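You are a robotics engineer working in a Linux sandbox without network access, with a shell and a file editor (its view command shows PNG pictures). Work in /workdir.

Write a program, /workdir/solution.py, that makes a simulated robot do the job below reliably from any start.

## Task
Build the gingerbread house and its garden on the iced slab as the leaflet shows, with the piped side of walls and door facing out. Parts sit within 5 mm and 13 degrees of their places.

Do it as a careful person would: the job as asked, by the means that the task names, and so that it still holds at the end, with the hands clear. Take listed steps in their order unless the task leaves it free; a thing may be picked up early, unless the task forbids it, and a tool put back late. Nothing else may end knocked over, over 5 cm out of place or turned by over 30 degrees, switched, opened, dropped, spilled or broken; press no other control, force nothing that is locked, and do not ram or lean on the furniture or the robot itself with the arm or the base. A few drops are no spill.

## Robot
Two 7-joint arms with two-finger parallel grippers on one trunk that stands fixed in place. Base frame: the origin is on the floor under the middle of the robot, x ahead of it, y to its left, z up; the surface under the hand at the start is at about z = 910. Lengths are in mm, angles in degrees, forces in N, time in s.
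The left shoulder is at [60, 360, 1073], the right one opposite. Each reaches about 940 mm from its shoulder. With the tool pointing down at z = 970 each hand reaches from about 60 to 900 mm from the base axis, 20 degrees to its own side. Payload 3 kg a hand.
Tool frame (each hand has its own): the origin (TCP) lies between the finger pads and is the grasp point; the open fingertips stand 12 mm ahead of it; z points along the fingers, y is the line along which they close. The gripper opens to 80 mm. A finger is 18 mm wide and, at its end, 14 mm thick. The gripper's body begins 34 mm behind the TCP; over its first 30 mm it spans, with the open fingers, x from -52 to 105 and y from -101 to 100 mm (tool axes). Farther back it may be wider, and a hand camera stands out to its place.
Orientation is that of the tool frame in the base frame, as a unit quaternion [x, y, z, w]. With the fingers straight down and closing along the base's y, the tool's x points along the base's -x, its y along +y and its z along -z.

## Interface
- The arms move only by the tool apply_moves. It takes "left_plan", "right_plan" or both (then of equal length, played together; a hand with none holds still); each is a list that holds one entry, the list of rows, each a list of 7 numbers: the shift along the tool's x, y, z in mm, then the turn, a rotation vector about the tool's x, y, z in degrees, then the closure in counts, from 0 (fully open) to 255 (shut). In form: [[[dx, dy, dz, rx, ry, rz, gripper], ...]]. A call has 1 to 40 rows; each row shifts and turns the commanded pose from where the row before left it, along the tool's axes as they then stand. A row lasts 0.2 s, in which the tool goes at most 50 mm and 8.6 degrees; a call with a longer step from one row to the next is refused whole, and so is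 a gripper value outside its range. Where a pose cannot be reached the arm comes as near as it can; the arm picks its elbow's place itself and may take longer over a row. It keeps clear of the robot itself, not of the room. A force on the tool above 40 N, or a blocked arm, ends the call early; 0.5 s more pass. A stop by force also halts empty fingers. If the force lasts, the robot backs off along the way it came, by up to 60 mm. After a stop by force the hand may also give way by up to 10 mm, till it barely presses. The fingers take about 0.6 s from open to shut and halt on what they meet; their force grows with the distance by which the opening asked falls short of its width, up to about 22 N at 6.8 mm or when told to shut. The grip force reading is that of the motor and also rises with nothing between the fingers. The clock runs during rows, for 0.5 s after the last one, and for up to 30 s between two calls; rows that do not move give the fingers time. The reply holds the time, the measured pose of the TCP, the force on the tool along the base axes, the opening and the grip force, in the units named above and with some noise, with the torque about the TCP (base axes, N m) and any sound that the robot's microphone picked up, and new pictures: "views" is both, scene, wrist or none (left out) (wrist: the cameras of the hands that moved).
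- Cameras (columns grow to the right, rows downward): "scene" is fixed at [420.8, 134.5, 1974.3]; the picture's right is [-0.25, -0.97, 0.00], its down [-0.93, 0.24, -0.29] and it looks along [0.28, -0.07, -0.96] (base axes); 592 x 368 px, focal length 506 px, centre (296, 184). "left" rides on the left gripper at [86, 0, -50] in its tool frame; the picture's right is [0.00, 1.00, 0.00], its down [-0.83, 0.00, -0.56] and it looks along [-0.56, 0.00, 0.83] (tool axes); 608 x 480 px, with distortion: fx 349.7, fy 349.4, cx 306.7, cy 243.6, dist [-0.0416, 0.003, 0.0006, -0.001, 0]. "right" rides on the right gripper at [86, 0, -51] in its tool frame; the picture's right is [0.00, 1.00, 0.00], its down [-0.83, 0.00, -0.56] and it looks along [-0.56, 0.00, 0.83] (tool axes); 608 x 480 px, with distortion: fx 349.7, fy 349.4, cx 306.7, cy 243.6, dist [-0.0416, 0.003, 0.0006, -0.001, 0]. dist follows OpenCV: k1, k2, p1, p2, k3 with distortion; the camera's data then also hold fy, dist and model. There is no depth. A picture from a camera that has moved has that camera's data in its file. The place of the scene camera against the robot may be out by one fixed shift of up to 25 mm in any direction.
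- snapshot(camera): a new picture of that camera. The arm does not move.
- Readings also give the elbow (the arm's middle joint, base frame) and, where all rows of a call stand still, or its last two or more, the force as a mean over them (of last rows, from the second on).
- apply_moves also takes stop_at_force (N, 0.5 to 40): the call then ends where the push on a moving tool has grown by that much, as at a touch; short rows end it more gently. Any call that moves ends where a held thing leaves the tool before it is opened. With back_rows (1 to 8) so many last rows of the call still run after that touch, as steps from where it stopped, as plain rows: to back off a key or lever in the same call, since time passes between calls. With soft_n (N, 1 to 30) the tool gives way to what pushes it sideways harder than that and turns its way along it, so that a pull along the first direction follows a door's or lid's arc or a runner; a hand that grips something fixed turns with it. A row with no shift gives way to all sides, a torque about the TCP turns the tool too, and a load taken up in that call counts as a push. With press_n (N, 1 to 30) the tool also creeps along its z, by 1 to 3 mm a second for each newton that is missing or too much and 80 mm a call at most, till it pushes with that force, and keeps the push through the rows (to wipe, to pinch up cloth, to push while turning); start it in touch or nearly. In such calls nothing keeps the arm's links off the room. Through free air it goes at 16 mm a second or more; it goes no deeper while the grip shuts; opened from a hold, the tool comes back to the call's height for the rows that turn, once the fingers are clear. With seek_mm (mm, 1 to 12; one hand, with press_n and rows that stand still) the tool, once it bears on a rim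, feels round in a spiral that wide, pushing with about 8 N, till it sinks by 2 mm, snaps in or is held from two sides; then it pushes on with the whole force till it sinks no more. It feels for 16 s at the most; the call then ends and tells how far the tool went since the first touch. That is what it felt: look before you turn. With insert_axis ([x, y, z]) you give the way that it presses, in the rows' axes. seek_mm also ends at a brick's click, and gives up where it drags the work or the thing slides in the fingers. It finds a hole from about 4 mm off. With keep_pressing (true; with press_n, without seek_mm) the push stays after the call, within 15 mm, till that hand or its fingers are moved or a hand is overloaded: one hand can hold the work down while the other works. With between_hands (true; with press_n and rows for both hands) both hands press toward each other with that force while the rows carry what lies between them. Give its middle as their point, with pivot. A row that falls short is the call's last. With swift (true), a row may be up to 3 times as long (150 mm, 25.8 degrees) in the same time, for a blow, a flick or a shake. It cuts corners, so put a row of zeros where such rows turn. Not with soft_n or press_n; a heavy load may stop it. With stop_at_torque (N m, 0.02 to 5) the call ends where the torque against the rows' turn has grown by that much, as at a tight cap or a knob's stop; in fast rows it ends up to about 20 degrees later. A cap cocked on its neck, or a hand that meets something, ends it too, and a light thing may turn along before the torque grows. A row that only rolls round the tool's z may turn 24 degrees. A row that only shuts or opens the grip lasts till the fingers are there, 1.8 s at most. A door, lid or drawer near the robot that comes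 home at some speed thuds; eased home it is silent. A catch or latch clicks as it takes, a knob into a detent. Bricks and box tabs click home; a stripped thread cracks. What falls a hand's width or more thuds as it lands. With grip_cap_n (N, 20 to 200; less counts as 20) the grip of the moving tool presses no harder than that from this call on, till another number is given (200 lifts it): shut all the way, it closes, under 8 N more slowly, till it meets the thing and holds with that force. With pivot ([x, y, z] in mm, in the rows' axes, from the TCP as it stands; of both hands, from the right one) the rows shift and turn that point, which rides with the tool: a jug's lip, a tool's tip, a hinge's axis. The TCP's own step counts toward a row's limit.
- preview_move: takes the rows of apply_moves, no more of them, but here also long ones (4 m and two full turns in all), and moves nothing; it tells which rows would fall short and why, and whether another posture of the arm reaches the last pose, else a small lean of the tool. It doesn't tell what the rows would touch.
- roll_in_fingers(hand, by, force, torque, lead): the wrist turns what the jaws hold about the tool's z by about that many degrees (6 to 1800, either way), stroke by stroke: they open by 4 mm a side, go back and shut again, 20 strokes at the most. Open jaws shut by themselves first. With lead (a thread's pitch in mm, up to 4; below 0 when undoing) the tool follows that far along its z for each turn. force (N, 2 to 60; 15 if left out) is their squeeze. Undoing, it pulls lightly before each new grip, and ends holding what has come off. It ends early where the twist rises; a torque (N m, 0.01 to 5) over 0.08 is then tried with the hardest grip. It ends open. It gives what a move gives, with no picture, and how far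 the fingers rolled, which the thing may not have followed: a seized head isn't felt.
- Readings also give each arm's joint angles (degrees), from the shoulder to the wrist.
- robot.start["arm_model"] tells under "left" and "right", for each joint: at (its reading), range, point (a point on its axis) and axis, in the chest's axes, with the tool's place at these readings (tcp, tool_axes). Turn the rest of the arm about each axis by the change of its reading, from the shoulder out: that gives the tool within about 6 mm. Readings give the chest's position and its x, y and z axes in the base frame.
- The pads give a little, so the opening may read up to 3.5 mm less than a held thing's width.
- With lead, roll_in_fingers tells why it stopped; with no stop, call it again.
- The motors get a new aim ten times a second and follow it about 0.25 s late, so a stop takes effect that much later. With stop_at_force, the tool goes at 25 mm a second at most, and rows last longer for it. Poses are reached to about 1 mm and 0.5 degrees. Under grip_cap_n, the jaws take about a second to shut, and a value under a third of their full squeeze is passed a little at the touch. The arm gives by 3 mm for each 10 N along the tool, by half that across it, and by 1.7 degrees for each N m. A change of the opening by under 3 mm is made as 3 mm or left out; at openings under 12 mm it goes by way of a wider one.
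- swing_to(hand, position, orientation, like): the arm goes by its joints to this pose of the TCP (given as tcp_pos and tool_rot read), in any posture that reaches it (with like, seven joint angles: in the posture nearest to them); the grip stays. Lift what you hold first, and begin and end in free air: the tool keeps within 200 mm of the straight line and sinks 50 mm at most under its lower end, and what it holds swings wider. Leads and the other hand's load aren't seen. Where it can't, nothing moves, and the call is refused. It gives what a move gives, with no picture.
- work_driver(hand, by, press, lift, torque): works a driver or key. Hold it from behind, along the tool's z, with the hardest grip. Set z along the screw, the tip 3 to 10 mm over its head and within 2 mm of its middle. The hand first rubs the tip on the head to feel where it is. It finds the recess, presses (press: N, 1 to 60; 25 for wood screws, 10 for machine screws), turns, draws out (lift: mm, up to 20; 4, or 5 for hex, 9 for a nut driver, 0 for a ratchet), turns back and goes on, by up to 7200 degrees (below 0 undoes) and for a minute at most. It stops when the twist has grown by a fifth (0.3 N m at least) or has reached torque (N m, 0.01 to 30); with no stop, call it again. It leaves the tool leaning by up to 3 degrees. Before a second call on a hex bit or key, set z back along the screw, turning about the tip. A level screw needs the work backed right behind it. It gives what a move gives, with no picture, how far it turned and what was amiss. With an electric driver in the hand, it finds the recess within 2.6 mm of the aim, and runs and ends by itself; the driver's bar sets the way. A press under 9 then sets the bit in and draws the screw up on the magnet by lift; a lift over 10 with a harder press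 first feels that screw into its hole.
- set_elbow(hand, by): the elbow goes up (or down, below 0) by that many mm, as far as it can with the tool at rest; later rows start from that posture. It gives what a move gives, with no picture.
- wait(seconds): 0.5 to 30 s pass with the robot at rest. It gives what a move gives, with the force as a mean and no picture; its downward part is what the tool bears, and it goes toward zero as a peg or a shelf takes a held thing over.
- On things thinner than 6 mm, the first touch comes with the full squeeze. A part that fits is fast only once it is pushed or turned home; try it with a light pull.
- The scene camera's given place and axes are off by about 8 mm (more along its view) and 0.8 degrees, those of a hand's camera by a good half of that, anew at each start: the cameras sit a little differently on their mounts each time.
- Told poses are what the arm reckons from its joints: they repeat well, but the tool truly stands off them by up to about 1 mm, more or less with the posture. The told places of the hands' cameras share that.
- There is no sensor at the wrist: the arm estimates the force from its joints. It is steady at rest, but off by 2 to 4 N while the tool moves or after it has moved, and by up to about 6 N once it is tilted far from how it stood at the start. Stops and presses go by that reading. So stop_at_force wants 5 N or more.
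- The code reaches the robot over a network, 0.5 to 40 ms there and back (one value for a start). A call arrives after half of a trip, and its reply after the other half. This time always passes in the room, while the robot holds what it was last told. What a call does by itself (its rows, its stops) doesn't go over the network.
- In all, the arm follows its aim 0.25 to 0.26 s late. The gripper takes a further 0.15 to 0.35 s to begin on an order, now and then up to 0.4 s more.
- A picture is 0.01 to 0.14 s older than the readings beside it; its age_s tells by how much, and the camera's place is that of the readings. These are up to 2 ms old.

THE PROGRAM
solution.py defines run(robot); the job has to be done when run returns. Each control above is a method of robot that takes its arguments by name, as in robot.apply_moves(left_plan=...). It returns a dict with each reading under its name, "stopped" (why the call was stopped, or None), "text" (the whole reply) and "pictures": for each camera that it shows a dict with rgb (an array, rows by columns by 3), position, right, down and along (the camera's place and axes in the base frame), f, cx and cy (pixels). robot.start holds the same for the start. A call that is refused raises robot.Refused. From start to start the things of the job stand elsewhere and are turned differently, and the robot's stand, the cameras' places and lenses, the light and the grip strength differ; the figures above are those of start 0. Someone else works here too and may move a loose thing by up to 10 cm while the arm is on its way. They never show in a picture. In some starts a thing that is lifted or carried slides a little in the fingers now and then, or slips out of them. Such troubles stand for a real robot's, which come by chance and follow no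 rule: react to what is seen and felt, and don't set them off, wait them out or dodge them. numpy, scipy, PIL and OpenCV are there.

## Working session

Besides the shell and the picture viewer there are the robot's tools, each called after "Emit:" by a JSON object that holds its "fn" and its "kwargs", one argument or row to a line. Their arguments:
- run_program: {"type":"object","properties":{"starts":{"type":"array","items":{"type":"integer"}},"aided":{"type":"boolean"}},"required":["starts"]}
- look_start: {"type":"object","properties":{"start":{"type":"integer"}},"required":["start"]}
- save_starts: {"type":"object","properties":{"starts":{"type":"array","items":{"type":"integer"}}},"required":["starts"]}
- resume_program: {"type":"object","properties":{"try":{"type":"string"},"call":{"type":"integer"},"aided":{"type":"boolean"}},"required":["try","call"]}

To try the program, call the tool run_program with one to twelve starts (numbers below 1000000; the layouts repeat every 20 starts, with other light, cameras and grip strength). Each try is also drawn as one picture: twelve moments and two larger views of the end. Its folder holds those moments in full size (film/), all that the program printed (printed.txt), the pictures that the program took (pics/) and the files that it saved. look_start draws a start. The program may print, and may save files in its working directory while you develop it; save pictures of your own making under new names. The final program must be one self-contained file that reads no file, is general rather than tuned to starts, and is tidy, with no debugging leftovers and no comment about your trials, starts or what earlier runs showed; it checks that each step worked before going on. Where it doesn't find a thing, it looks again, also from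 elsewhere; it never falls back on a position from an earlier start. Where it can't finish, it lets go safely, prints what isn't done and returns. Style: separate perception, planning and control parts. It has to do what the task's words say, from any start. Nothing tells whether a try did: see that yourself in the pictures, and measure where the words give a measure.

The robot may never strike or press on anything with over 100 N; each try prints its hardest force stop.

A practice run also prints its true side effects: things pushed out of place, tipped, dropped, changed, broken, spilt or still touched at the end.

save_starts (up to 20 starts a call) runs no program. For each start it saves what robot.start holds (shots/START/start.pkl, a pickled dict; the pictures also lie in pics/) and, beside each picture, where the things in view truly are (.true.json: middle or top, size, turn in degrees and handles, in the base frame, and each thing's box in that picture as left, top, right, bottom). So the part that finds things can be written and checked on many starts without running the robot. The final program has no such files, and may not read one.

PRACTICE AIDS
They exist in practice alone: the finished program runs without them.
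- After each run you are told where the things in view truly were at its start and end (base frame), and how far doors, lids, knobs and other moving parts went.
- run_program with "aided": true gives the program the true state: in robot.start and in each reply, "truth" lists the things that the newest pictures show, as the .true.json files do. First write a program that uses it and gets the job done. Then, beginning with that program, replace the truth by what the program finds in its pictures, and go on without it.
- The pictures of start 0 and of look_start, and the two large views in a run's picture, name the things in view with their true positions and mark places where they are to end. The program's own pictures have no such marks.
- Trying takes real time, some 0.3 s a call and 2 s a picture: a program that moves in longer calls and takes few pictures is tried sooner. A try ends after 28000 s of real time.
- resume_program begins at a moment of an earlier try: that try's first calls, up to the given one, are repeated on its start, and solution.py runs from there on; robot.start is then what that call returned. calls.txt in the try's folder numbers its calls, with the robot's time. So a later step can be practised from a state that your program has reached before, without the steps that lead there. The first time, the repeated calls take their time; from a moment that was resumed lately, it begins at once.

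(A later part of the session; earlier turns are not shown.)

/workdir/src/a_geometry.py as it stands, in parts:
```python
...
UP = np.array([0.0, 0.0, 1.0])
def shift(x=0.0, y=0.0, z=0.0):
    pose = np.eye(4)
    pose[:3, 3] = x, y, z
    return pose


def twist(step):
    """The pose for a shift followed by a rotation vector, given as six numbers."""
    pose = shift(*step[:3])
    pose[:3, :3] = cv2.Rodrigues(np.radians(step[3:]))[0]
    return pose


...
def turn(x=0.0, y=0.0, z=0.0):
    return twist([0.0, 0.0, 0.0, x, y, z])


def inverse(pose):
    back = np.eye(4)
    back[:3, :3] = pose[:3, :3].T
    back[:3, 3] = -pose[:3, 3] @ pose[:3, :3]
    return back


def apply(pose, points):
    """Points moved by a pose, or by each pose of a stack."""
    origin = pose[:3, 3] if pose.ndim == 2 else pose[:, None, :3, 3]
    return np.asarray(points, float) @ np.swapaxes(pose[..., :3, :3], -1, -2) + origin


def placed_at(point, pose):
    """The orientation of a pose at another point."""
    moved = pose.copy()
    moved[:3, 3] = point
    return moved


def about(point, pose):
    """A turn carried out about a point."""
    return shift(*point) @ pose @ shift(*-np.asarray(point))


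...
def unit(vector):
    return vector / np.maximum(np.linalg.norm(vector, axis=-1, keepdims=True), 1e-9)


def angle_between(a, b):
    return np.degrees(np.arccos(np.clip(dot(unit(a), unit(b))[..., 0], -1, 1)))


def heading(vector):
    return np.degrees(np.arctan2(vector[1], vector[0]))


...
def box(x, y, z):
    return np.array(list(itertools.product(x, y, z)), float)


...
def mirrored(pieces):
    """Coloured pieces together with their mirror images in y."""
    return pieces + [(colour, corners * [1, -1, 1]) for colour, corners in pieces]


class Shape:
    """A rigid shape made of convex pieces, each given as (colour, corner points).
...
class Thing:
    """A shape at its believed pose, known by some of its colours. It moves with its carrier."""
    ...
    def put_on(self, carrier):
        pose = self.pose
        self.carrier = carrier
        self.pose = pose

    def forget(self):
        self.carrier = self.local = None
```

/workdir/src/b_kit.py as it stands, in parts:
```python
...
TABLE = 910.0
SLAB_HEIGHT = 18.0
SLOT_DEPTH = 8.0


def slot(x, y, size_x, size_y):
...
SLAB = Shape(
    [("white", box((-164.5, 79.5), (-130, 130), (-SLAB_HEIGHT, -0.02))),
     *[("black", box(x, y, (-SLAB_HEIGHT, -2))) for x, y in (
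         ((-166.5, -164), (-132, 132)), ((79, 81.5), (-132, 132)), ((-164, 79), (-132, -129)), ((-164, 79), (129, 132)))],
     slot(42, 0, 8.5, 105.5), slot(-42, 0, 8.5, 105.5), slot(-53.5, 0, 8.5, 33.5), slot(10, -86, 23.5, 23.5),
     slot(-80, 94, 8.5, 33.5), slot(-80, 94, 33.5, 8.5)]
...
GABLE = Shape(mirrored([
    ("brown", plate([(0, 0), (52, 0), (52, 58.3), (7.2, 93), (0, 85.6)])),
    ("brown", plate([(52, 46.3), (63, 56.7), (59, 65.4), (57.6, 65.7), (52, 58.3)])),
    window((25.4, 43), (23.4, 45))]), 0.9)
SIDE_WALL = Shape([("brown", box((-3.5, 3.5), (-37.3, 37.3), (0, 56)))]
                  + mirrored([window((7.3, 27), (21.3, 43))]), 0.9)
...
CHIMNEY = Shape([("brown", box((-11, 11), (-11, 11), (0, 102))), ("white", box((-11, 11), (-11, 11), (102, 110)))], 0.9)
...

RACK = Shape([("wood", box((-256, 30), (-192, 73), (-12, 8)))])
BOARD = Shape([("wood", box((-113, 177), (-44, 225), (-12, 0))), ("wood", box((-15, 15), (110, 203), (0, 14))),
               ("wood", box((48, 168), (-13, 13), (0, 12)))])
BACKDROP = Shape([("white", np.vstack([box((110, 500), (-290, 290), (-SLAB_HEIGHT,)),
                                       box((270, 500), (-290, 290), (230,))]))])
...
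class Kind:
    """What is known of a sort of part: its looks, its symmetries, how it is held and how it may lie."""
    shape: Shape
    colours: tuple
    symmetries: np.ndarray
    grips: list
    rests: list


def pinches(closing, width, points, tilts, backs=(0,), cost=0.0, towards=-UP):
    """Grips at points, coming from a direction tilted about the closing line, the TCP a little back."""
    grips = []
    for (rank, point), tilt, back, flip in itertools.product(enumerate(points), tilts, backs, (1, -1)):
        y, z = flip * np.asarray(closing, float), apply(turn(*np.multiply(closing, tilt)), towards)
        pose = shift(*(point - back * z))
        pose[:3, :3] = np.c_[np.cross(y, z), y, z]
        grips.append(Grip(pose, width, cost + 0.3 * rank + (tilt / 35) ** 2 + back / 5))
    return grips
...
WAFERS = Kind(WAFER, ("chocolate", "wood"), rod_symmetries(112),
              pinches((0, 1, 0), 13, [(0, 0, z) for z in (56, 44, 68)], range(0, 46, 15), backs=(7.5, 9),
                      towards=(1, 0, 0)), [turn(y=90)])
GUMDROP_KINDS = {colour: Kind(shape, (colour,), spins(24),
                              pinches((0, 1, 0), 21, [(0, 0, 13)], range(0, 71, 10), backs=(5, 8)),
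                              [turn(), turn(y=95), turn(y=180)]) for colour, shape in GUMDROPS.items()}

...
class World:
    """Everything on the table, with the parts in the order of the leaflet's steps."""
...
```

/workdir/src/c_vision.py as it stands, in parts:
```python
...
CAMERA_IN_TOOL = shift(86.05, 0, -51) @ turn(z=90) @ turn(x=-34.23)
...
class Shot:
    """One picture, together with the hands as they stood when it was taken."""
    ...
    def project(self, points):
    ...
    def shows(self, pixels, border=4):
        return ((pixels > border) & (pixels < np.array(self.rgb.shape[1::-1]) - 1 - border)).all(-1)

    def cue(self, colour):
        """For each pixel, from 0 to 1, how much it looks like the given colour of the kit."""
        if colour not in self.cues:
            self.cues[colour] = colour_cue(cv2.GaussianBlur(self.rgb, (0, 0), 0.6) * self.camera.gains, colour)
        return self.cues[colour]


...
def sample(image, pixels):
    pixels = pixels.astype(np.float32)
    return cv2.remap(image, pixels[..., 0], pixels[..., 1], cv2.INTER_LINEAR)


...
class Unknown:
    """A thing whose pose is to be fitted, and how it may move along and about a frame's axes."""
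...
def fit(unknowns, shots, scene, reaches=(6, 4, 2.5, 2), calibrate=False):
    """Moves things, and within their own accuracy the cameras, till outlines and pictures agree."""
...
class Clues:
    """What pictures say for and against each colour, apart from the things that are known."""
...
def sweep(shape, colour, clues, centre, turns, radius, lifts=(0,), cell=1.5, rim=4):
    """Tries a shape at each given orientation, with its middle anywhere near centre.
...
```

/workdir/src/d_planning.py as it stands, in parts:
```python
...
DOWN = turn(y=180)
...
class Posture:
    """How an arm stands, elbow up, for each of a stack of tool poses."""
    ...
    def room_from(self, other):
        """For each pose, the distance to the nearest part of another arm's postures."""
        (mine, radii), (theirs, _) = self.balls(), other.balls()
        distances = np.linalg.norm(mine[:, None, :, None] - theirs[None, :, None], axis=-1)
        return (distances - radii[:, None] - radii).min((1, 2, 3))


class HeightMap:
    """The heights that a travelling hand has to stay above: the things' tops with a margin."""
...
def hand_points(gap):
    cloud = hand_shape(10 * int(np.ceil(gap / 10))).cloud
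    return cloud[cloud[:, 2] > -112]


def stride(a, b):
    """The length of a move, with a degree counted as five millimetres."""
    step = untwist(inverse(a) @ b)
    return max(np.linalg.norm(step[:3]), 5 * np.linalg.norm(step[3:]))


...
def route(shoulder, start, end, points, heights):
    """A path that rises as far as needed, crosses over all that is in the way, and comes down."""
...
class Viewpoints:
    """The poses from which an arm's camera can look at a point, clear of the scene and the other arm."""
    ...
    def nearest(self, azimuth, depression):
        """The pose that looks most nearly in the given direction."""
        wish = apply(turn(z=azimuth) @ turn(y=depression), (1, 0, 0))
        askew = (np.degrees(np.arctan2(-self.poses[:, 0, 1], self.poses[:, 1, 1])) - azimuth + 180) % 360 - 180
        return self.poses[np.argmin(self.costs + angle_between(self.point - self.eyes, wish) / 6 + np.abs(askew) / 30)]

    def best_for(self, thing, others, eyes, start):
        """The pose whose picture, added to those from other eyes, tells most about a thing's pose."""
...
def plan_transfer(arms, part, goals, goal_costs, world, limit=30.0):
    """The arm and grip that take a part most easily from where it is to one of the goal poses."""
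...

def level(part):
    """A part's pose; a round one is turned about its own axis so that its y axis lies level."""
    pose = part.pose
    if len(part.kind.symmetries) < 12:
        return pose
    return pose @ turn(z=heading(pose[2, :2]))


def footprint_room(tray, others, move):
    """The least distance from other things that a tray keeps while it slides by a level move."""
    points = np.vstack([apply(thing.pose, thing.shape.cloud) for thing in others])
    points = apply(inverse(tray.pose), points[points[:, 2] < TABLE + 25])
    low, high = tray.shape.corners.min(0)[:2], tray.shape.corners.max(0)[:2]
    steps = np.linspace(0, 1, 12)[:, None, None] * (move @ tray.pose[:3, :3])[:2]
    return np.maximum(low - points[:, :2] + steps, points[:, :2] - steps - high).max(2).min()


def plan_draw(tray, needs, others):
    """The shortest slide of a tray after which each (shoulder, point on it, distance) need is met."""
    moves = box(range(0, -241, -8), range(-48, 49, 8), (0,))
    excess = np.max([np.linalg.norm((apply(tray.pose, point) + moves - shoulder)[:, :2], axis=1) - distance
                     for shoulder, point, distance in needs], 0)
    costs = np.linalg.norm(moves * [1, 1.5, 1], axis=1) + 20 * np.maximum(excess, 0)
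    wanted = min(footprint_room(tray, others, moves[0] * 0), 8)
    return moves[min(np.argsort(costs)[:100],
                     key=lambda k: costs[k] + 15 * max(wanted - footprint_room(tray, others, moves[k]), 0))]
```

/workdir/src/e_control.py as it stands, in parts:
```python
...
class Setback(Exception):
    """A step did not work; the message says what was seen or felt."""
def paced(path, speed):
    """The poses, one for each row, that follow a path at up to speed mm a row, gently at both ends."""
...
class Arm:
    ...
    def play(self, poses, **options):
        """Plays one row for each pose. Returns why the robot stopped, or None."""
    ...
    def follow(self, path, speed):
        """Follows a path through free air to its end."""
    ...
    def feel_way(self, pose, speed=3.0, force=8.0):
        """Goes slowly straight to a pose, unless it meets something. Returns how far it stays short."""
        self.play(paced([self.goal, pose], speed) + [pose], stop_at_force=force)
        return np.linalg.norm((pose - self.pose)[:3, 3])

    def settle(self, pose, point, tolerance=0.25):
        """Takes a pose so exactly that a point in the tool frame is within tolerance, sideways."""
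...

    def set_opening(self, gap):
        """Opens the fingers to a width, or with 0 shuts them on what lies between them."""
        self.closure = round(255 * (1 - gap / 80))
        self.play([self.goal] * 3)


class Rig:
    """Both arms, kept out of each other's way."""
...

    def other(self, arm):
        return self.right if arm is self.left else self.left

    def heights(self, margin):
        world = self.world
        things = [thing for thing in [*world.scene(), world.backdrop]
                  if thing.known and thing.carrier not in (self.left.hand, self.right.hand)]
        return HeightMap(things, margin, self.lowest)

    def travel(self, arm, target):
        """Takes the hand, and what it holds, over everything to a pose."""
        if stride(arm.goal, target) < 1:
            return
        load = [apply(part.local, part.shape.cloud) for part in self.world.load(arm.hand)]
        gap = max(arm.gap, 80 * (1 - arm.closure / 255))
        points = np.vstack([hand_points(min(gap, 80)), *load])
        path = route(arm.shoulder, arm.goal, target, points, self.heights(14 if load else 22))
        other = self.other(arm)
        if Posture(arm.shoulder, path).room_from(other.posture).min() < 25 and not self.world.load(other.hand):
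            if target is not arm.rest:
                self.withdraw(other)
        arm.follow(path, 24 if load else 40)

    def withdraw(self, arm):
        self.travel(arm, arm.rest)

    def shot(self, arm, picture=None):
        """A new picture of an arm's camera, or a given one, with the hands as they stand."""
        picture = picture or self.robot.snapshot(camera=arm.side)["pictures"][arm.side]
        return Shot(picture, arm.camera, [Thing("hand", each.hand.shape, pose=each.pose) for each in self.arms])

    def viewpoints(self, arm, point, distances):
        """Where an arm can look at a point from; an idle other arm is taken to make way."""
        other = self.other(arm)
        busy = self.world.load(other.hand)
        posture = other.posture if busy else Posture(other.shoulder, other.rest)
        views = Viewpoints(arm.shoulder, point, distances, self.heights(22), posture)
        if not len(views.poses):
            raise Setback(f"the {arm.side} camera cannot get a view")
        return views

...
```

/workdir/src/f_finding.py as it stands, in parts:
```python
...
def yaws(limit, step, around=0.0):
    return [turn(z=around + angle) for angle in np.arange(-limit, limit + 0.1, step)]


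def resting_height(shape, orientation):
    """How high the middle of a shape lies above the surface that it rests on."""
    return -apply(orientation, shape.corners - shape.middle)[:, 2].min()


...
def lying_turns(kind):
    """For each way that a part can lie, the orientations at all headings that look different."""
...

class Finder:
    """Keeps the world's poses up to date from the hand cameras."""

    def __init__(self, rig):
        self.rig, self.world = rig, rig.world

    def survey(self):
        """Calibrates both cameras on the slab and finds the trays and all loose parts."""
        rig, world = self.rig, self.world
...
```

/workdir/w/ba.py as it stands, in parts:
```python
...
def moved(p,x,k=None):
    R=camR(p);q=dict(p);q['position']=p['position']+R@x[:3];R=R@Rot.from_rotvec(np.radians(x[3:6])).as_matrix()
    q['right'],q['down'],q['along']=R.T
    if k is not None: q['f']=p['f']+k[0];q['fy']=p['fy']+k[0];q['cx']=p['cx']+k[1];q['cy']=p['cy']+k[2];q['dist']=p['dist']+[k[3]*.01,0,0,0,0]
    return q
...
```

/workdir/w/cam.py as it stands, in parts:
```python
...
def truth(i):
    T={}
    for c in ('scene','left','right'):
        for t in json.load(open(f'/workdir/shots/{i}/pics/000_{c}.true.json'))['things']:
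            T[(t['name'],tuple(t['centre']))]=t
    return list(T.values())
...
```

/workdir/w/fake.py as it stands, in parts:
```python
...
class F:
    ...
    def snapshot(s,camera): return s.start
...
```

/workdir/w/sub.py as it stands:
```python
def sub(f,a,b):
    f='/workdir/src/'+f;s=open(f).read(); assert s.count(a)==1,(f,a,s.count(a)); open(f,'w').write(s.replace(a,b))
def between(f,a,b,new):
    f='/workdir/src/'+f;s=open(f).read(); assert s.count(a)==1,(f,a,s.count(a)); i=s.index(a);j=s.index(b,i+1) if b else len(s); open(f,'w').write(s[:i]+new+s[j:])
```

View /workdir/pics/tr.png

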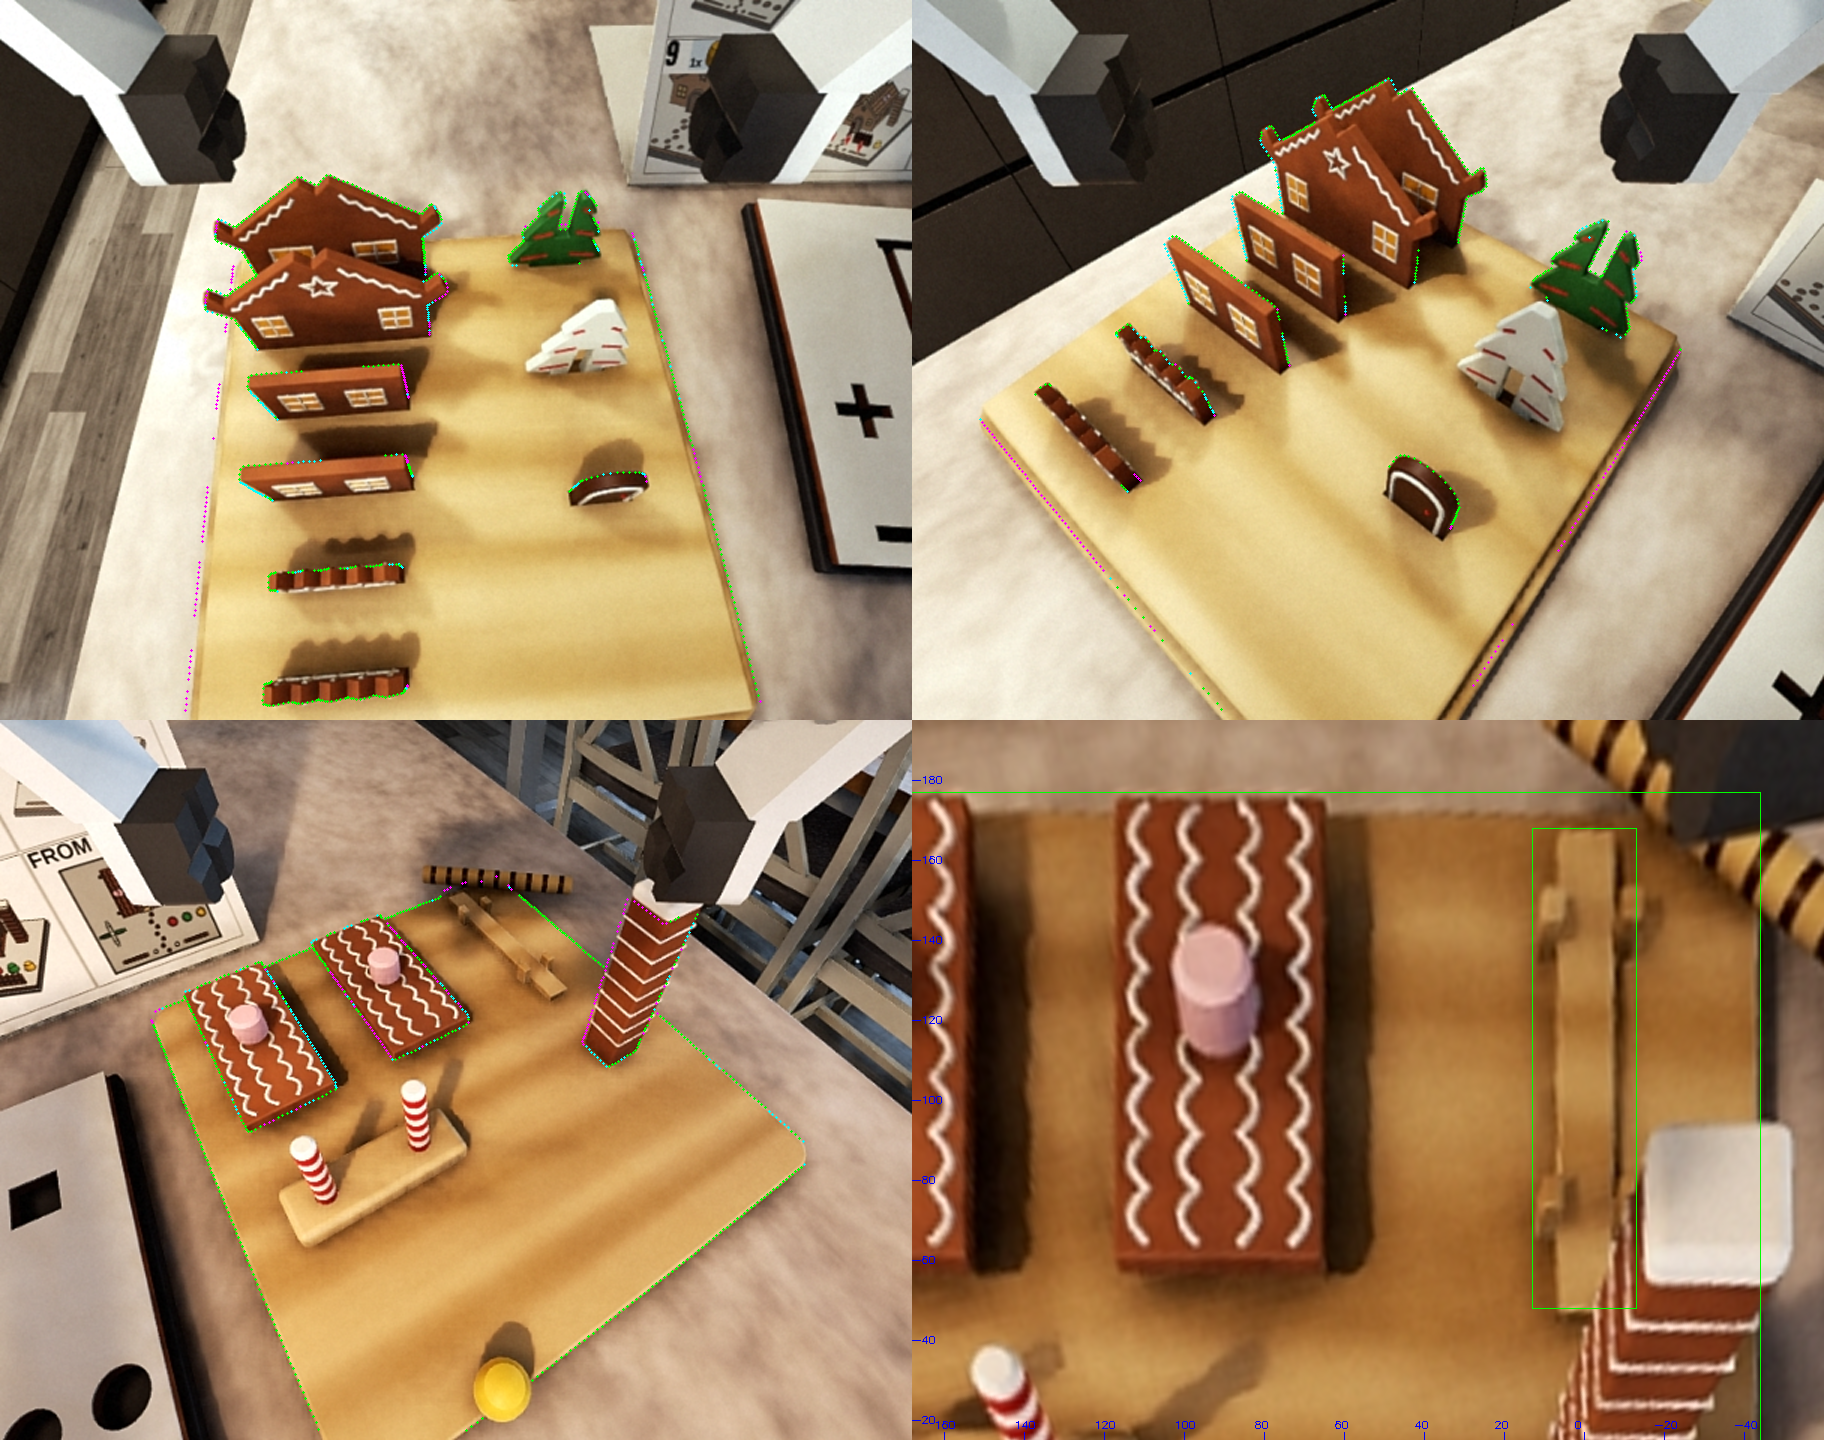

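```bash
cd /workdir/w && python - <<'EOF'
from sub import *
between('b_kit.py','RACK = Shape','BACKDROP =','''RACK = Shape([("wood", box((-256, 30), (-192, 73), (-12, 0))), ("wood", box((-252, 26), (-188, 69), (0, 8)))])
BOARD = Shape([("wood", box((-113, 177), (-44, 225), (-12, 0))), ("wood", box((-15, 15), (110, 203), (0, 14))),
               ("wood", box((48, 168), (-7, 7), (0, 4.5)))]
              + mirrored([("wood", box((x - 4, x + 4), (7, 12.5), (0, 14))) for x in (72, 144)]))
''')
sub('b_kit.py','for z in (56, 44, 68)]','for z in (56, 44, 68, 32, 80)]')
sub('b_kit.py','''SIDE_WALL = Shape(''','''STAR = box((-4,), range(-6, 7, 2), range(60, 73, 2))
SIDE_WALL = Shape(''')
sub('b_kit.py','pinches((0, 1, 0), 21, [(0, 0, 13)], range(0, 71, 10), backs=(5, 8)),\n                              [turn(), turn(y=95), turn(y=180)])',
 'pinches((0, 1, 0), 21, [(0, 0, 9)], range(0, 81, 10), backs=(7, 9)),\n                              [turn(), turn(y=90), turn(y=180)])')

between('f_finding.py','class Finder:',None,'''def distinct(candidates):
    """Of scored poses, best first, those that do not lie where a better one does."""
    kept = []
    for score, pose in candidates:
        if all(np.linalg.norm((pose - other)[:2, 3]) > 70 for _, other in kept):
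            kept.append((score, pose))
    return kept


def misfit(part, pose):
    """How far a part is from a pose, in mm and degrees, allowing for its symmetries."""
    errors = inverse(pose) @ part.pose @ part.kind.symmetries
    angles = np.degrees(Rotation.from_matrix(errors[:, :3, :3]).magnitude())
    error, middle = errors[angles.argmin()], part.shape.middle
    angle = angle_between(error[:3, 2], UP) if part.kind.round else angles.min()
    return np.linalg.norm(apply(error, middle) - middle), angle


class Finder:
    """Keeps the world's poses up to date from the hand cameras."""

    TILES = box((480, 700, 920), range(-550, 551, 220), (0,))

    def __init__(self, rig):
        self.rig, self.world = rig, rig.world

    def survey(self):
        """Calibrates both cameras on the slab and finds the trays and all loose parts."""
        rig, world = self.rig, self.world
        first = [rig.shot(arm, rig.robot.start["pictures"][arm.side]) for arm in rig.arms]
        self.find_slab(first)
        world.backdrop.pose = world.slab.pose
        shots = self.calibrate(rig.left, first[0]) + self.calibrate(rig.right, first[1])
        fit([Unknown(world.slab, [3, 3, 0, 0, 0, 1], world.slab.pose)], shots, [world.slab], (2.5, 2), calibrate=True)
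        rack_shots = self.find_tray(world.rack, rig.left, apply(world.slab.pose, (-60, 330, 0)))
        self.tell_gables_apart(rack_shots)
        shots += first + rack_shots + self.find_tray(world.board, rig.right, apply(world.slab.pose, (-60, -300, 0)))
        for part in world.parts:
            found = [] if part.known else self.candidates(part, shots, self.TILES, 115)
            if found and found[0][0] > 0.7:
                part.pose = found[0][1]
        rig.lowest = TABLE + 50

    def find_slab(self, shots):
        """Finds the slab's pattern of slots in the given pictures, or else in new ones."""
        slab, height = self.world.slab, TABLE + SLAB_HEIGHT / 2
        guess = slab.middle if slab.known else np.array([700.0, 0.0, height])
        others = [thing for thing in self.world.scene(slab) if thing.carrier is not slab]
        lookouts = itertools.product(((0, 0, 0), (0, 200, 0), (0, -200, 0), (-150, 0, 0)), self.rig.idle_arms())
        for step, arm in [(None, None), *lookouts]:
            if arm:
                shots = [self.rig.look_at(arm, guess + step, 380, 0, 65)]
            centre = np.r_[guess[:2], height]
            slab.pose = sweep(SLAB, "dark", Clues(shots, others), centre, yaws(40, 2), 240, cell=2.5)[0][1]
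            if fit([Unknown(slab, [20, 20, 0, 0, 0, 5], slab.pose)], shots, self.world.scene(), (10, 6, 4, 3)) > 0.4:
                return
        raise Setback("the slab is not to be seen")

    def follow_slab(self, shots):
        """Updates the slab's pose from pictures that show it. Returns how far it has moved."""
        slab = self.world.slab
        before = slab.pose
        if fit([Unknown(slab, [3, 3, 0, 0, 0, 1.5], before)], shots, self.world.scene(), (6, 3, 2)) < 0.6:
            self.find_slab(shots)
        return stride(before, slab.pose)

    def calibrate(self, arm, first):
        """Learns how a camera sits on its hand from views all round the slab, and its white from the icing."""
        slab = self.world.slab
        for _ in range(3):
            middle = apply(slab.pose, (-42, 0, 0))
            shots = [self.rig.look_at(arm, middle, 290, *side) for side in ((-90, 62), (0, 38), (0, 80), (90, 62))]
            unknown = Unknown(slab, [10, 10, 0, 0, 0, 3], slab.pose)
            fit([unknown], [first, *shots], [slab], (12, 8, 4, 2.5, 2), calibrate=True)
            if all(match.matched >= 0.6 * match.expected for match in unknown.matches):
                break
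            first, arm.camera.mount.value = shots[-1], np.zeros(6)
            self.find_slab([first])
        else:
            raise Setback(f"the {arm.side} camera's pictures of the slab do not agree")
        icing = apply(slab.pose, box(range(-160, 80, 10), range(-125, 130, 10), (0,)))
        white = np.median(np.vstack([sample(shot.rgb, pixels[None, shot.shows(pixels)])[0]
                                     for shot in shots for pixels in [shot.project(icing)]]), 0)
        arm.camera.gains = np.float32(white.mean() / white)
        return shots

    def find_tray(self, tray, arm, guess):
        """Finds the rack or the board with the parts that it holds. Returns the pictures."""
        world = self.world
        parts = world.load(tray) if tray.known else [p for p in world.parts if p.tray is tray and p.home is not None]
        places = [part.local if tray.known else part.home for part in parts]
        pieces = [(colour, apply(place, corners)) for part, place in zip(parts, places) for colour, corners in part.shape.pieces]
        laden = Thing(tray.name, Shape(tray.shape.pieces + pieces), ("wood", "brown", "green"))
        others = [thing for thing in world.scene(tray) if thing.carrier is not tray]
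        centre, shots = np.r_[guess[:2], TABLE + resting_height(tray.shape, turn())], []
        for azimuth in (0, -50, 50, 0):
            shots.append(self.rig.look_at(arm, centre, 330, azimuth, 70))
            laden.pose = sweep(tray.shape, "wood", Clues(shots[-1:], others), centre, yaws(36, 3), 180, cell=3, rim=15)[0][1]
            centre = apply(laden.pose, tray.shape.middle)
            shots.append(self.rig.look_at(arm, centre, 300, azimuth + 40 * np.sign(arm.shoulder[1]), 55))
            if fit([Unknown(laden, [10, 10, 0, 0, 0, 4])], shots[-2:], others, (14, 8, 4, 3)) > 0.4:
                tray.pose = laden.pose
                for part, place in zip(parts, places):
                    part.carrier, part.local = tray, place
                return shots
        raise Setback(f"the {tray.name} is not to be seen")

    def tell_gables_apart(self, shots):
        plain, starred = self.world.parts[:2]
        piping = [np.mean([sample(shot.cue("piping"), shot.project(apply(gable.pose, STAR))[None]) for shot in shots[-2:]])
                  for gable in (plain, starred)]
        if piping[0] > piping[1] + 0.15:
            plain.local, starred.local = starred.local, plain.local

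    def candidates(self, part, shots, centres, radius):
        """Scored poses of a part, lying in any way near the centres, best first."""
        clues, found = Clues(shots, self.world.scene(part)), []
        for centre, (rest, turns) in itertools.product(centres, lying_turns(part.kind)):
            middle = np.r_[centre[:2], TABLE + resting_height(part.shape, rest) + 10]
            found += sweep(part.shape, part.colours[0], clues, middle, turns, radius, (-10, -4, 2, 8))[:3]
        return sorted(found, key=lambda result: -result[0])

    def recognise(self, part, shots, guesses):
        """Fits guessed poses, each also turned back to front, and takes the best if the pictures bear it out."""
        before, results = part.pose, []
        flips = (0,) if part.kind.two_faced else (0, 180)
        for guess, flip in itertools.product(guesses, flips):
            part.pose = about(apply(guess, part.shape.middle), turn(z=flip)) @ guess
            unknown = Unknown(part, [6, 6, 4, 4, 4, 8])
            fit([unknown], shots, self.world.scene(), (10, 6, 3, 2))
            results.append((2 * unknown.matched - unknown.expected, unknown.support, part.pose))
        _, support, pose = max(results, key=lambda result: result[0])
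        part.pose = pose if support > 0.6 else before
        return support > 0.6

    def inspect(self, part):
        """Looks closely at the place where a part is thought to be. Returns the pictures, if it is there."""
        point, arm = part.middle, self.rig.nearer_arm(part.middle)
        shots = [self.rig.look_at(arm, point, 190, *side) for side in ((-40, 55), (40, 55))]
        if part.carrier and self.recognise(part, shots, [part.pose]):
            return shots
        shots.append(self.rig.look_at(arm, point, 190, 0, 85))
        guesses = [part.pose] + [pose for _, pose in self.candidates(part, shots, [point], 50)[:7]]
        if self.recognise(part, shots, guesses):
            part.put_on(None)
            return shots
        return None

    def locate(self, part):
        """Finds out exactly where a part is, searching if need be. Returns the pictures that show it."""
        rig, world, carrier = self.rig, self.world, part.carrier
        shots = part.known and self.inspect(part)
        if not shots and carrier:
            arm = rig.nearer_arm(carrier.middle)
            if carrier is world.slab:
                self.follow_slab([rig.look_at(arm, carrier.middle, 330, 0, 70)])
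            else:
                self.find_tray(carrier, arm, carrier.middle)
            shots = self.inspect(part)
        return shots or self.search(part)

    def search(self, part):
        """Looks over the table for a part, beginning where it was last."""
        start = (part if part.known else part.tray).middle
        spots = [np.r_[start[:2], TABLE + 15], *sorted(box((560, 800), (-420, -140, 140, 420), (TABLE + 15,)),
                                                     key=lambda spot: np.linalg.norm(spot - start))]
        for spot in spots:
            part.forget()
            arm = self.rig.nearer_arm(spot)
            shots = [self.rig.look_at(arm, spot, 320, *side) for side in ((-45, 60), (0, 80), (45, 60))]
            for score, pose in distinct(self.candidates(part, shots, spot + box((-90, 90), (-90, 90), (0,)), 95))[:2]:
                part.pose = pose
                found = score > 0.5 and self.inspect(part)
                if found:
                    return found
        part.forget()
        raise Setback("it is nowhere to be seen")

    def confirm(self, part, shots, shot):
        """Refines a part's pose with one more picture, which must still show it there."""
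        unknown = Unknown(part, [3, 3, 3, 3, 3, 5])
        fit([unknown], [*shots, shot], self.world.scene(), (5, 3, 2))
        latest = [match for match in unknown.matches if match.shot is shot]
        if sum(match.matched for match in latest) < 0.4 * sum(match.expected for match in latest):
            raise Setback("it is no longer where it was")

    def measure(self, part, holder, watcher):
        """Measures a held part against the slab, with the holder's camera and the other one."""
        shots, slab = [self.rig.shot(watcher), self.rig.shot(holder)], self.world.slab
        scene, before = self.world.scene(), part.local
        slides = [(0, 0, 0, 0, 0, 0)] + [(x, 0, z, 0, tilt, 0) for x, z, tilt in box((0, -8, 8), (0, 8), (0, -15, 15))]
        for count, slide in enumerate(slides):
            part.local = twist(slide) @ before
            if count:
                fit([Unknown(part, [8, 0.5, 8, 1, 15, 1], holder.pose)], shots[:1], scene, (12, 8, 4))
            unknowns = [Unknown(part, [3, 0.7, 3, 1.5, 5, 1.5], holder.pose), Unknown(slab, [1, 1, 0, 0, 0, 0.3], slab.pose)]
            fit(unknowns, shots, scene, (8, 4, 2.5, 2))
            if unknowns[1].support < 0.4:
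                part.local = before
                raise Setback("the slab is no longer where it was")
            if unknowns[0].support > 0.6:
                return
        part.local = before
        raise Setback("it is not seen in the fingers")

    def in_place(self, part, shots):
        """Whether pictures show a part in its place on the slab."""
        slab = self.world.slab
        unknowns = [Unknown(part, [2, 2, 2, 4, 4, 4]), Unknown(slab, [1, 1, 0, 0, 0, 0.3], slab.pose)]
        part.put_on(None)
        support = fit(unknowns, shots, self.world.scene(), (6, 4, 2.5, 2))
        part.put_on(slab)
        distance, angle = misfit(part, slab.pose @ part.seat)
        return support > 0.5 and distance < 3.5 and angle < 9
''')
sub('b_kit.py','''    grips: list
    rests: list
''','''    grips: list
    rests: list

    @property
    def round(self):
        return len(self.symmetries) > 12

    @property
    def two_faced(self):
        """Whether it looks alike from opposite sides, however it lies."""
        return len(self.symmetries) in (2, 48)
''')
between('d_planning.py','def level(part)','def footprint_room','''def level(part):
    """A part's pose; a round one is turned about its own axis so that its y axis lies level."""
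    return part.pose @ turn(z=heading(part.pose[2, :2])) if part.kind.round else part.pose


def seat_goals(part, slab):
    """The poses in which a part may be let go over its seat, and their costs."""
    seats = slab.pose @ part.seat @ part.kind.symmetries
    lifts = np.array([0.7, 2.5, 4.5])
    return np.concatenate([shift(z=lift) @ seats for lift in lifts]), np.repeat(lifts - lifts[0], len(seats))


def parking_goals(part, world):
    """Poses in which a part may be let go on a free spot of the board, and their costs.

    A gumdrop may lean a little, since it then drops onto its foot.
    """
    board, rest = world.board, part.kind.rests[0]
    others = np.vstack([apply(thing.pose, thing.shape.cloud) for thing in world.scene(part, board)])
    spots = apply(board.pose, box(range(-88, -57, 10), range(25, 160, 10), (0,)))
    spot = max(spots, key=lambda spot: np.linalg.norm((others - spot)[:, :2], axis=1).min())
    leans = (0, 10, 20, 30) if part.kind in GUMDROP_KINDS.values() else (0,)
    goals, costs = [], []
    for yaw, lean in itertools.product(range(0, 360, 15), leans):
        orientation = turn(z=yaw) @ turn(y=-lean) @ rest
        goal = placed_at(spot + (resting_height(part.shape, orientation) + 1.5) * UP, orientation) @ shift(*-part.shape.middle)
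        overhang = board.shape.distance(apply(inverse(board.pose) @ shift(z=-4) @ goal, part.shape.corners)).max()
        room = part.shape.distance(apply(inverse(goal), others)).min()
        goals.append(goal)
        costs.append((lean / 15) ** 2 + max(12 - room, 0) + max(overhang - part.shape.radius / 2, 0))
    return np.array(goals), np.array(costs)


''')
between('e_control.py','    def other(self, arm):',None,'''    def other(self, arm):
        return self.right if arm is self.left else self.left

    def idle_arms(self):
        return [arm for arm in self.arms if not self.world.load(arm.hand)]

    def nearer_arm(self, point):
        return min(self.idle_arms(), key=lambda arm: np.linalg.norm(point - arm.shoulder))

    def heights(self, margin):
        world = self.world
        things = [thing for thing in [*world.scene(), world.backdrop]
                  if thing.known and thing.carrier not in (self.left.hand, self.right.hand)]
        return HeightMap(things, margin, self.lowest)

    def path_to(self, arm, target):
        load = [apply(part.local, part.shape.cloud) for part in self.world.load(arm.hand)]
        points = np.vstack([hand_points(min(arm.gap, 80)), *load])
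        return route(arm.shoulder, arm.goal, target, points, self.heights(14 if load else 22))

    def travel(self, arm, target):
        """Takes the hand, and what it holds, over everything to a pose; an idle arm in its way gives way."""
        if stride(arm.goal, target) < 1:
            return
        path, other = self.path_to(arm, target), self.other(arm)
        if target is not arm.rest and other in self.idle_arms():
            if Posture(arm.shoulder, path).room_from(other.posture).min() < 25:
                self.withdraw(other)
        arm.follow(path, 24 if self.world.load(arm.hand) else 40)

    def withdraw(self, arm):
        self.travel(arm, arm.rest)

    def shot(self, arm, picture=None):
        """A new picture of an arm's camera, or a given one, with the hands as they stand."""
        picture = picture or self.robot.snapshot(camera=arm.side)["pictures"][arm.side]
        return Shot(picture, arm.camera, [Thing("hand", each.hand.shape, pose=each.pose) for each in self.arms])

    def viewpoints(self, arm, point, distances, avoided=None):
        """Where an arm can look at a point from, clear of the given poses of the other arm."""
        other = self.other(arm)
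        if avoided is None:
            avoided = other.rest if other in self.idle_arms() else other.pose
        views = Viewpoints(arm.shoulder, point, distances, self.heights(22), Posture(other.shoulder, avoided))
        if not len(views.poses):
            raise Setback(f"the {arm.side} camera cannot get a view")
        return views

    def look_from(self, arm, pose):
        self.travel(arm, pose)
        if arm.closure:
            arm.set_opening(80)
        return self.shot(arm)

    def look_at(self, arm, point, distance, azimuth, depression):
        """A picture of a point from about the given side, counted from the way that the arm points."""
        views = self.viewpoints(arm, point, (distance, 1.25 * distance))
        return self.look_from(arm, views.nearest(heading(point - arm.shoulder) + azimuth, depression))


''')
EOF
cat > ../src/g_job.py <<'EOF'
# --------------------------------------------------------------------------------------------
# The job
# --------------------------------------------------------------------------------------------

ATTEMPTS = 6
STANDOFF = 60.0
HOVER = 20.0
UPRIGHT_REACH = 765.0


class Builder:
    """Carries out the leaflet's steps, and tries again where one does not work."""

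    def __init__(self, robot):
        self.world = World()
        self.rig = Rig(robot, self.world)
        self.finder = Finder(self.rig)
        self.transfer = None
        self.drawn = {tray: np.zeros(3) for tray in (self.world.slab, self.world.rack)}

    def build(self):
        world = self.world
        if not self.persist("looking round", self.finder.survey):
            return
        for part in world.parts:
            if part.home is None:
                self.persist(f"readying the {part.name}", self.ready, part)
        self.persist("drawing the slab near", self.draw_near, world.slab, (42, 0, 0), (-128, 0, 0))
        self.persist("drawing the rack near", self.draw_near, world.rack, (0, 0, 0), (-215, -135, 8))
        for part in world.parts:
            self.persist(f"setting in the {part.name}", self.install, part)
        self.persist("pushing the slab back", self.push_back)

    def persist(self, what, step, *arguments):
        """Does a step, again after each setback. Returns whether it worked in the end."""
        for _ in range(ATTEMPTS):
            try:
                self.regroup()
                step(*arguments)
                return True
            except Setback as setback:
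                print(f"Setback while {what}: {setback}.")
        print(f"Not done: {what}.")
        return False

    def regroup(self):
        """Takes note of a part that has left the fingers."""
        for arm in self.rig.arms:
            for part in self.world.load(arm.hand):
                arm.play([arm.goal] * 3)
                if not grips(arm, self.transfer.grip):
                    part.put_on(None)
                    part.pose = shift(z=TABLE + 20 - part.middle[2]) @ part.pose

    def held(self, part):
        return self.transfer is not None and part.carrier is self.transfer.arm.hand

    # ---- Taking and carrying parts

    def plan(self, part, goals):
        return plan_transfer(self.rig.arms, part, *goals, self.world)

    def pick(self, part, transfer, shots):
        """Takes a part, which the pictures show, and lifts it clear."""
        if transfer is None:
            raise Setback("no hand can take it as it lies")
        arm, hold = transfer.arm, transfer.pick
        on_part = inverse(part.pose) @ hold.tool
        self.rig.make_way(arm, hold.tool)
        self.finder.confirm(part, shots, self.rig.look_from(arm, hold.tool @ shift(z=-STANDOFF)))
        tool = part.pose @ on_part
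        arm.set_opening(hold.gap)
        arm.follow([tool @ shift(z=-35)], 12)
        if arm.feel_way(tool, 5) > 3:
            arm.follow([arm.goal @ shift(z=-STANDOFF)], 12)
            raise Setback("the fingers met something on their way to it")
        arm.set_opening(0)
        if not grips(arm, transfer.grip):
            gap = arm.gap
            self.let_go(arm, hold.gap)
            raise Setback(f"the fingers closed to {gap:.0f} mm, which is not its width")
        self.transfer, part.carrier, part.local = transfer, arm.hand, inverse(transfer.grip.pose)
        arm.follow([shift(z=HOVER) @ tool], 5)

    def let_go(self, arm, gap):
        arm.set_opening(gap)
        for part in self.world.load(arm.hand):
            part.put_on(None)
        arm.follow([arm.goal @ shift(z=-STANDOFF)], 10)

    def park(self, part, shots):
        """Sets a part down on a free spot of the board."""
        self.pick(part, self.plan(part, parking_goals(part, self.world)), shots)
        self.set_down(part)

    def set_down(self, part):
        arm, hold = self.transfer.arm, self.transfer.put
        self.rig.travel(arm, shift(z=HOVER) @ hold.tool)
        arm.feel_way(hold.tool, 4)
        self.let_go(arm, hold.gap)

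    def ready(self, part):
        """Sees to it that a loose part is out of the slab's way and can be taken to its place from where it lies."""
        if self.held(part):
            self.set_down(part)
        for _ in range(3):
            shots = self.finder.locate(part)
            low, high = np.array([-330, -170]), np.array([120, 170])
            corners = apply(inverse(self.world.slab.pose) @ part.pose, part.shape.corners)[:, :2]
            in_the_way = ((corners > low) & (corners < high)).all(1).any()
            if not in_the_way and (part.kind is WAFERS or part.pose[2, 2] > 0.9):
                return
            self.park(part, shots)
        raise Setback("it does not come to rest as wanted")

    # ---- Setting parts in

    def install(self, part):
        slab = self.world.slab
        if not self.held(part):
            for _ in range(3):
                shots = self.finder.locate(part)
                transfer = self.plan(part, seat_goals(part, slab))
                if transfer:
                    break
                self.park(part, shots)
            self.goal = inverse(slab.pose) @ transfer.put.part if transfer else None
            self.pick(part, transfer, shots)
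        self.set_in(part)

    def tool_for(self, part, offset):
        """The tool's pose that holds a part at an offset from its goal on the slab."""
        return self.world.slab.pose @ shift(*offset) @ self.goal @ inverse(part.local)

    def post_watcher(self, part, hover):
        """Takes the other arm to where its camera best sees the part go in, and checks the slab from there."""
        rig, world, arm = self.rig, self.world, self.transfer.arm
        watcher = rig.other(arm)
        for _ in range(3):
            tool = self.tool_for(part, part.stages[-1])
            coming = Thing(part.name, part.shape, part.colours, tool @ part.local)
            path = np.concatenate([rig.path_to(arm, self.tool_for(part, hover))[::-3], [tool]])
            views = rig.viewpoints(watcher, coming.middle, (230, 280, 340), path)
            others = [*world.scene(part), Thing("hand", arm.hand.shape, pose=tool)]
            view = views.best_for(coming, others, [(tool @ CAMERA_IN_TOOL)[:3, 3]], watcher.goal)
            if self.finder.follow_slab([rig.look_from(watcher, view)]) < 10:
                return watcher
        raise Setback("the slab does not stay in one place")

    def line_up(self, part, watcher, offset):
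        """Brings a held part exactly to an offset from its goal, as both cameras see it."""
        arm = self.transfer.arm
        for _ in range(4):
            tool = self.tool_for(part, offset)
            arm.settle(tool, part.local[:3, 3])
            self.finder.measure(part, arm, watcher)
            if stride(tool, self.tool_for(part, offset)) < 2.5:
                arm.settle(self.tool_for(part, offset), part.local[:3, 3])
                return
        raise Setback("it does not hold still in the fingers")

    def set_in(self, part):
        rig, arm = self.rig, self.transfer.arm
        hover = part.stages[0] + HOVER * UP
        watcher = self.post_watcher(part, hover)
        rig.travel(arm, self.tool_for(part, hover))
        self.finder.measure(part, arm, watcher)
        for stage, onward in itertools.pairwise([*part.stages, np.zeros(3)]):
            self.line_up(part, watcher, stage)
            lag = arm.goal @ inverse(self.tool_for(part, stage))
            if arm.feel_way(lag @ self.tool_for(part, onward)) > 3:
                break
        self.finder.measure(part, arm, watcher)
        distance, angle = misfit(part, self.world.slab.pose @ self.goal)
        if distance > 3 or angle > 6:
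            arm.follow([shift(z=HOVER) @ arm.goal], 5)
            raise Setback(f"it stopped {distance:.0f} mm and {angle:.0f} degrees from its place")
        self.let_go(arm, self.transfer.put.gap)
        part.pose = self.world.slab.pose @ part.seat
        if not self.finder.in_place(part, [rig.shot(watcher), rig.look_from(arm, arm.goal)]):
            raise Setback("it is not seen in its place after it was let go")

    # ---- Sliding the slab and the rack

    def draw_near(self, tray, farthest, handle):
        """Slides a tray, under two fingertips, till the left hand can stand upright over its farthest point."""
        rig, world, arm = self.rig, self.world, self.rig.left
        for _ in range(3):
            others = [thing for thing in world.scene(tray) if thing.carrier is not tray]
            reach = UPRIGHT_REACH if tray is world.slab else UPRIGHT_REACH + 15
            move = plan_draw(tray, [(arm.shoulder, farthest, reach)], others)
            if np.linalg.norm(move) < 10:
                return
            before, tool = tray.middle, tray.pose @ shift(*handle) @ DOWN @ shift(z=-FINGERTIP)
            rig.make_way(arm, shift(*move) @ tool)
            rig.look_from(arm, shift(z=HOVER) @ tool)
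            arm.press(shift(z=-4) @ tool)
            arm.play(paced([arm.goal, shift(*move) @ arm.goal], 6))
            arm.play(paced([arm.goal, shift(z=HOVER + 10) @ arm.goal], 10))
            tray.pose = shift(*move) @ tray.pose
            if tray is world.slab:
                self.finder.follow_slab([rig.look_at(arm, tray.middle, 290, 0, 65)])
            else:
                self.finder.find_tray(tray, arm, tray.middle)
            self.drawn[tray] += tray.middle - before

    def push_back(self):
        """Pushes the slab by its front edge to near where it stood."""
        rig, slab, arm = self.rig, self.world.slab, self.rig.left
        for _ in range(3):
            self.finder.follow_slab([rig.look_at(arm, slab.middle, 300, 0, 60)])
            if np.linalg.norm(self.drawn[slab]) < 35:
                return
            before, move = slab.middle, -self.drawn[slab] + 20 * unit(self.drawn[slab])
            tool = slab.pose @ shift(-166.5, 0, -12) @ turn(y=160) @ shift(9, 0, -FINGERTIP)
            ahead = slab.pose[:3, 0]
            rig.look_from(arm, shift(*-15 * ahead) @ tool)
            arm.play(paced([arm.goal, tool, shift(*move) @ tool], 4), stop_at_force=25)
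            arm.play(paced([arm.goal, shift(*-20 * ahead) @ arm.goal], 6))
            slab.pose = shift(*move) @ slab.pose
            self.finder.follow_slab([rig.look_at(arm, slab.middle, 300, 0, 60)])
            self.drawn[slab] += slab.middle - before
        raise Setback("it does not slide")


def grips(arm, grip):
    return -4.5 < arm.gap - grip.width < 2.5


def run(robot):
    builder = Builder(robot)
    builder.build()
    for arm in builder.rig.arms:
        builder.rig.withdraw(arm)
EOF
python - <<'EOF'
from sub import *
sub('e_control.py','''    def set_opening(self, gap):''','''    def press(self, pose, force=17.0):
        """Goes down towards a pose till the fingertips touch, and then bears on what they touch."""
        self.feel_way(pose, 3, 6)
        for _ in range(8):
            if self.force[2] > force:
                return
            self.play([shift(z=-np.clip((force - self.force[2]) / 3, 1, 3)) @ self.goal] * 3)
        raise Setback("the fingertips find nothing to bear on")

    def set_opening(self, gap):''')
sub('e_control.py','''        path, other = self.path_to(arm, target), self.other(arm)
        if target is not arm.rest and other in self.idle_arms():
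            if Posture(arm.shoulder, path).room_from(other.posture).min() < 25:
                self.withdraw(other)
        arm.follow(path, 24 if self.world.load(arm.hand) else 40)
''','''        path = self.path_to(arm, target)
        if target is not arm.rest:
            self.make_way(arm, path)
        arm.follow(path, 24 if self.world.load(arm.hand) else 40)

    def make_way(self, arm, poses):
        other = self.other(arm)
        if other in self.idle_arms() and Posture(arm.shoulder, poses).room_from(other.posture).min() < 25:
            self.withdraw(other)
''')
sub('b_kit.py','''SLOT_DEPTH = 8.0
''','''SLOT_DEPTH = 8.0
FINGERTIP = 12.0
''')
EOF
grep -n "force" ../runs/007_start10/printed.txt | head -20
```

```text
30:ERR left [670.  25. 933.] [5.7 0.4 7.6] stopped in row 12 (left hand): the force on the tool passed its limit at 40 N (the readings are from after the stop); the commanded pose is now the measured one ['t: 47.0', "left joints allow a turn about the tool's z of: [260.0, -90.0]", 'stops so far: 1, the hardest at 40 N', 'stopped in row 12 (left hand): the force on the tool passed its limit at 40 N (the readings are from after the stop); the commanded pose is now the measured one']
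42:ERR left [670.  25. 931.] [10.5  0.7 10.2] stopped in row 9 (left hand): the force on the tool passed its limit at 40 N (the readings are from after the stop); the commanded pose is now the measured one ['t: 63.6', "left joints allow a turn about the tool's z of: [260.0, -90.0]", 'stops so far: 2, the hardest at 40 N', 'stopped in row 9 (left hand): the force on the tool passed its limit at 40 N (the readings are from after the stop); the commanded pose is now the measured one']
```

```bash
cd /workdir/w && cat > t14.py <<'EOF'
"offline planning over layouts"
from lib import *
from cam import start,truth
class A: pass
def world_true(i):
    w=World();T={t['name']:t for t in truth(i)}
    def P(n,sh): t=T[n];return shift(*t['centre'])@turn(z=t['yaw']+90)@shift(*-sh.middle)
    w.slab.pose=P('iced cake slab',SLAB);w.backdrop.pose=w.slab.pose
    w.rack.pose=P('plain gable wall',GABLE);w.board.pose=P('gingerbread chimney',CHIMNEY)
    for p in w.parts:
        if p.home is not None: p.carrier,p.local=p.tray,p.home
    t=T['wafer roll'];w.parts[8].pose=shift(*t['centre'])@turn(z=t['yaw']+90)@turn(y=90)@shift(z=-56)
    for k,p in enumerate(w.parts[11:14]): p.carrier=w.board;p.local=shift(-70,30+55*k)
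    arms=[]
    for s in('left','right'):
        a=A();a.side=s;st=start(i);a.shoulder=np.add(st["chest position"],st["arm_model"][s]["point"][0]);arms.append(a)
    return w,arms
def show(tr): return 'NONE' if tr is None else f'{tr.arm.side[0]}{tr.cost:.1f}'
if __name__=='__main__':
  for i in map(int,sys.argv[1:]):
    w,arms=world_true(i);t=time.time();o=[]
    wf=w.parts[8];tr=plan_transfer(arms,wf,*parking_goals(wf,w),w);o.append('park '+show(tr))
    c=apply(inverse(w.slab.pose)@wf.pose,wf.shape.corners)[:,:2]
    if tr and ((c>[-330,-170])&(c<[120,170])).all(1).any(): wf.pose=tr.put.part;o.append('!')
    for tray,pt,reach in((w.slab,(42,0,0),765),(w.rack,(0,0,0),780)):
        oth=[x for x in w.scene(tray) if x.carrier is not tray]
        m=plan_draw(tray,[(arms[0].shoulder,pt,reach)],oth);o.append(f'{m[:2]} r{footprint_room(tray,oth,m):.0f}');tray.pose=shift(*m)@tray.pose
    for p in w.parts:
        tr=plan_transfer(arms,p,*seat_goals(p,w.slab),w);o.append(show(tr));p.carrier=w.slab;p.local=p.seat
    print(i,*o,f'{time.time()-t:.0f}s',flush=True)
EOF
(timeout 550 python t14.py 0 1 2 3 4 5 6 7 8 9 > /tmp/a.txt 2>&1 &) ; timeout 550 python t14.py 10 11 12 13 14 15 16 17 18 19 > /tmp/b.txt 2>&1; sleep 15; cat /tmp/a.txt /tmp/b.txt
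```

```text
0 park r9.9 [-8.  8.] r16 [0. 0.] r20 l1.6 l0.0 l0.0 l0.0 r0.0 l9.0 r1.9 r7.3 r9.3 l0.2 l1.1 r11.9 r11.1 l7.1 l0.4 l1.3 r0.1 r0.0 499s
10 park r10.3 [-128.    0.] r19 [0. 0.] r24 l1.9 l0.0 l0.0 l0.0 r0.0 l9.2 r2.2 r6.1 r8.3 l1.2 l1.1 r11.9 r11.3 r7.0 l0.4 l1.3 r0.1 r0.0 377s
```

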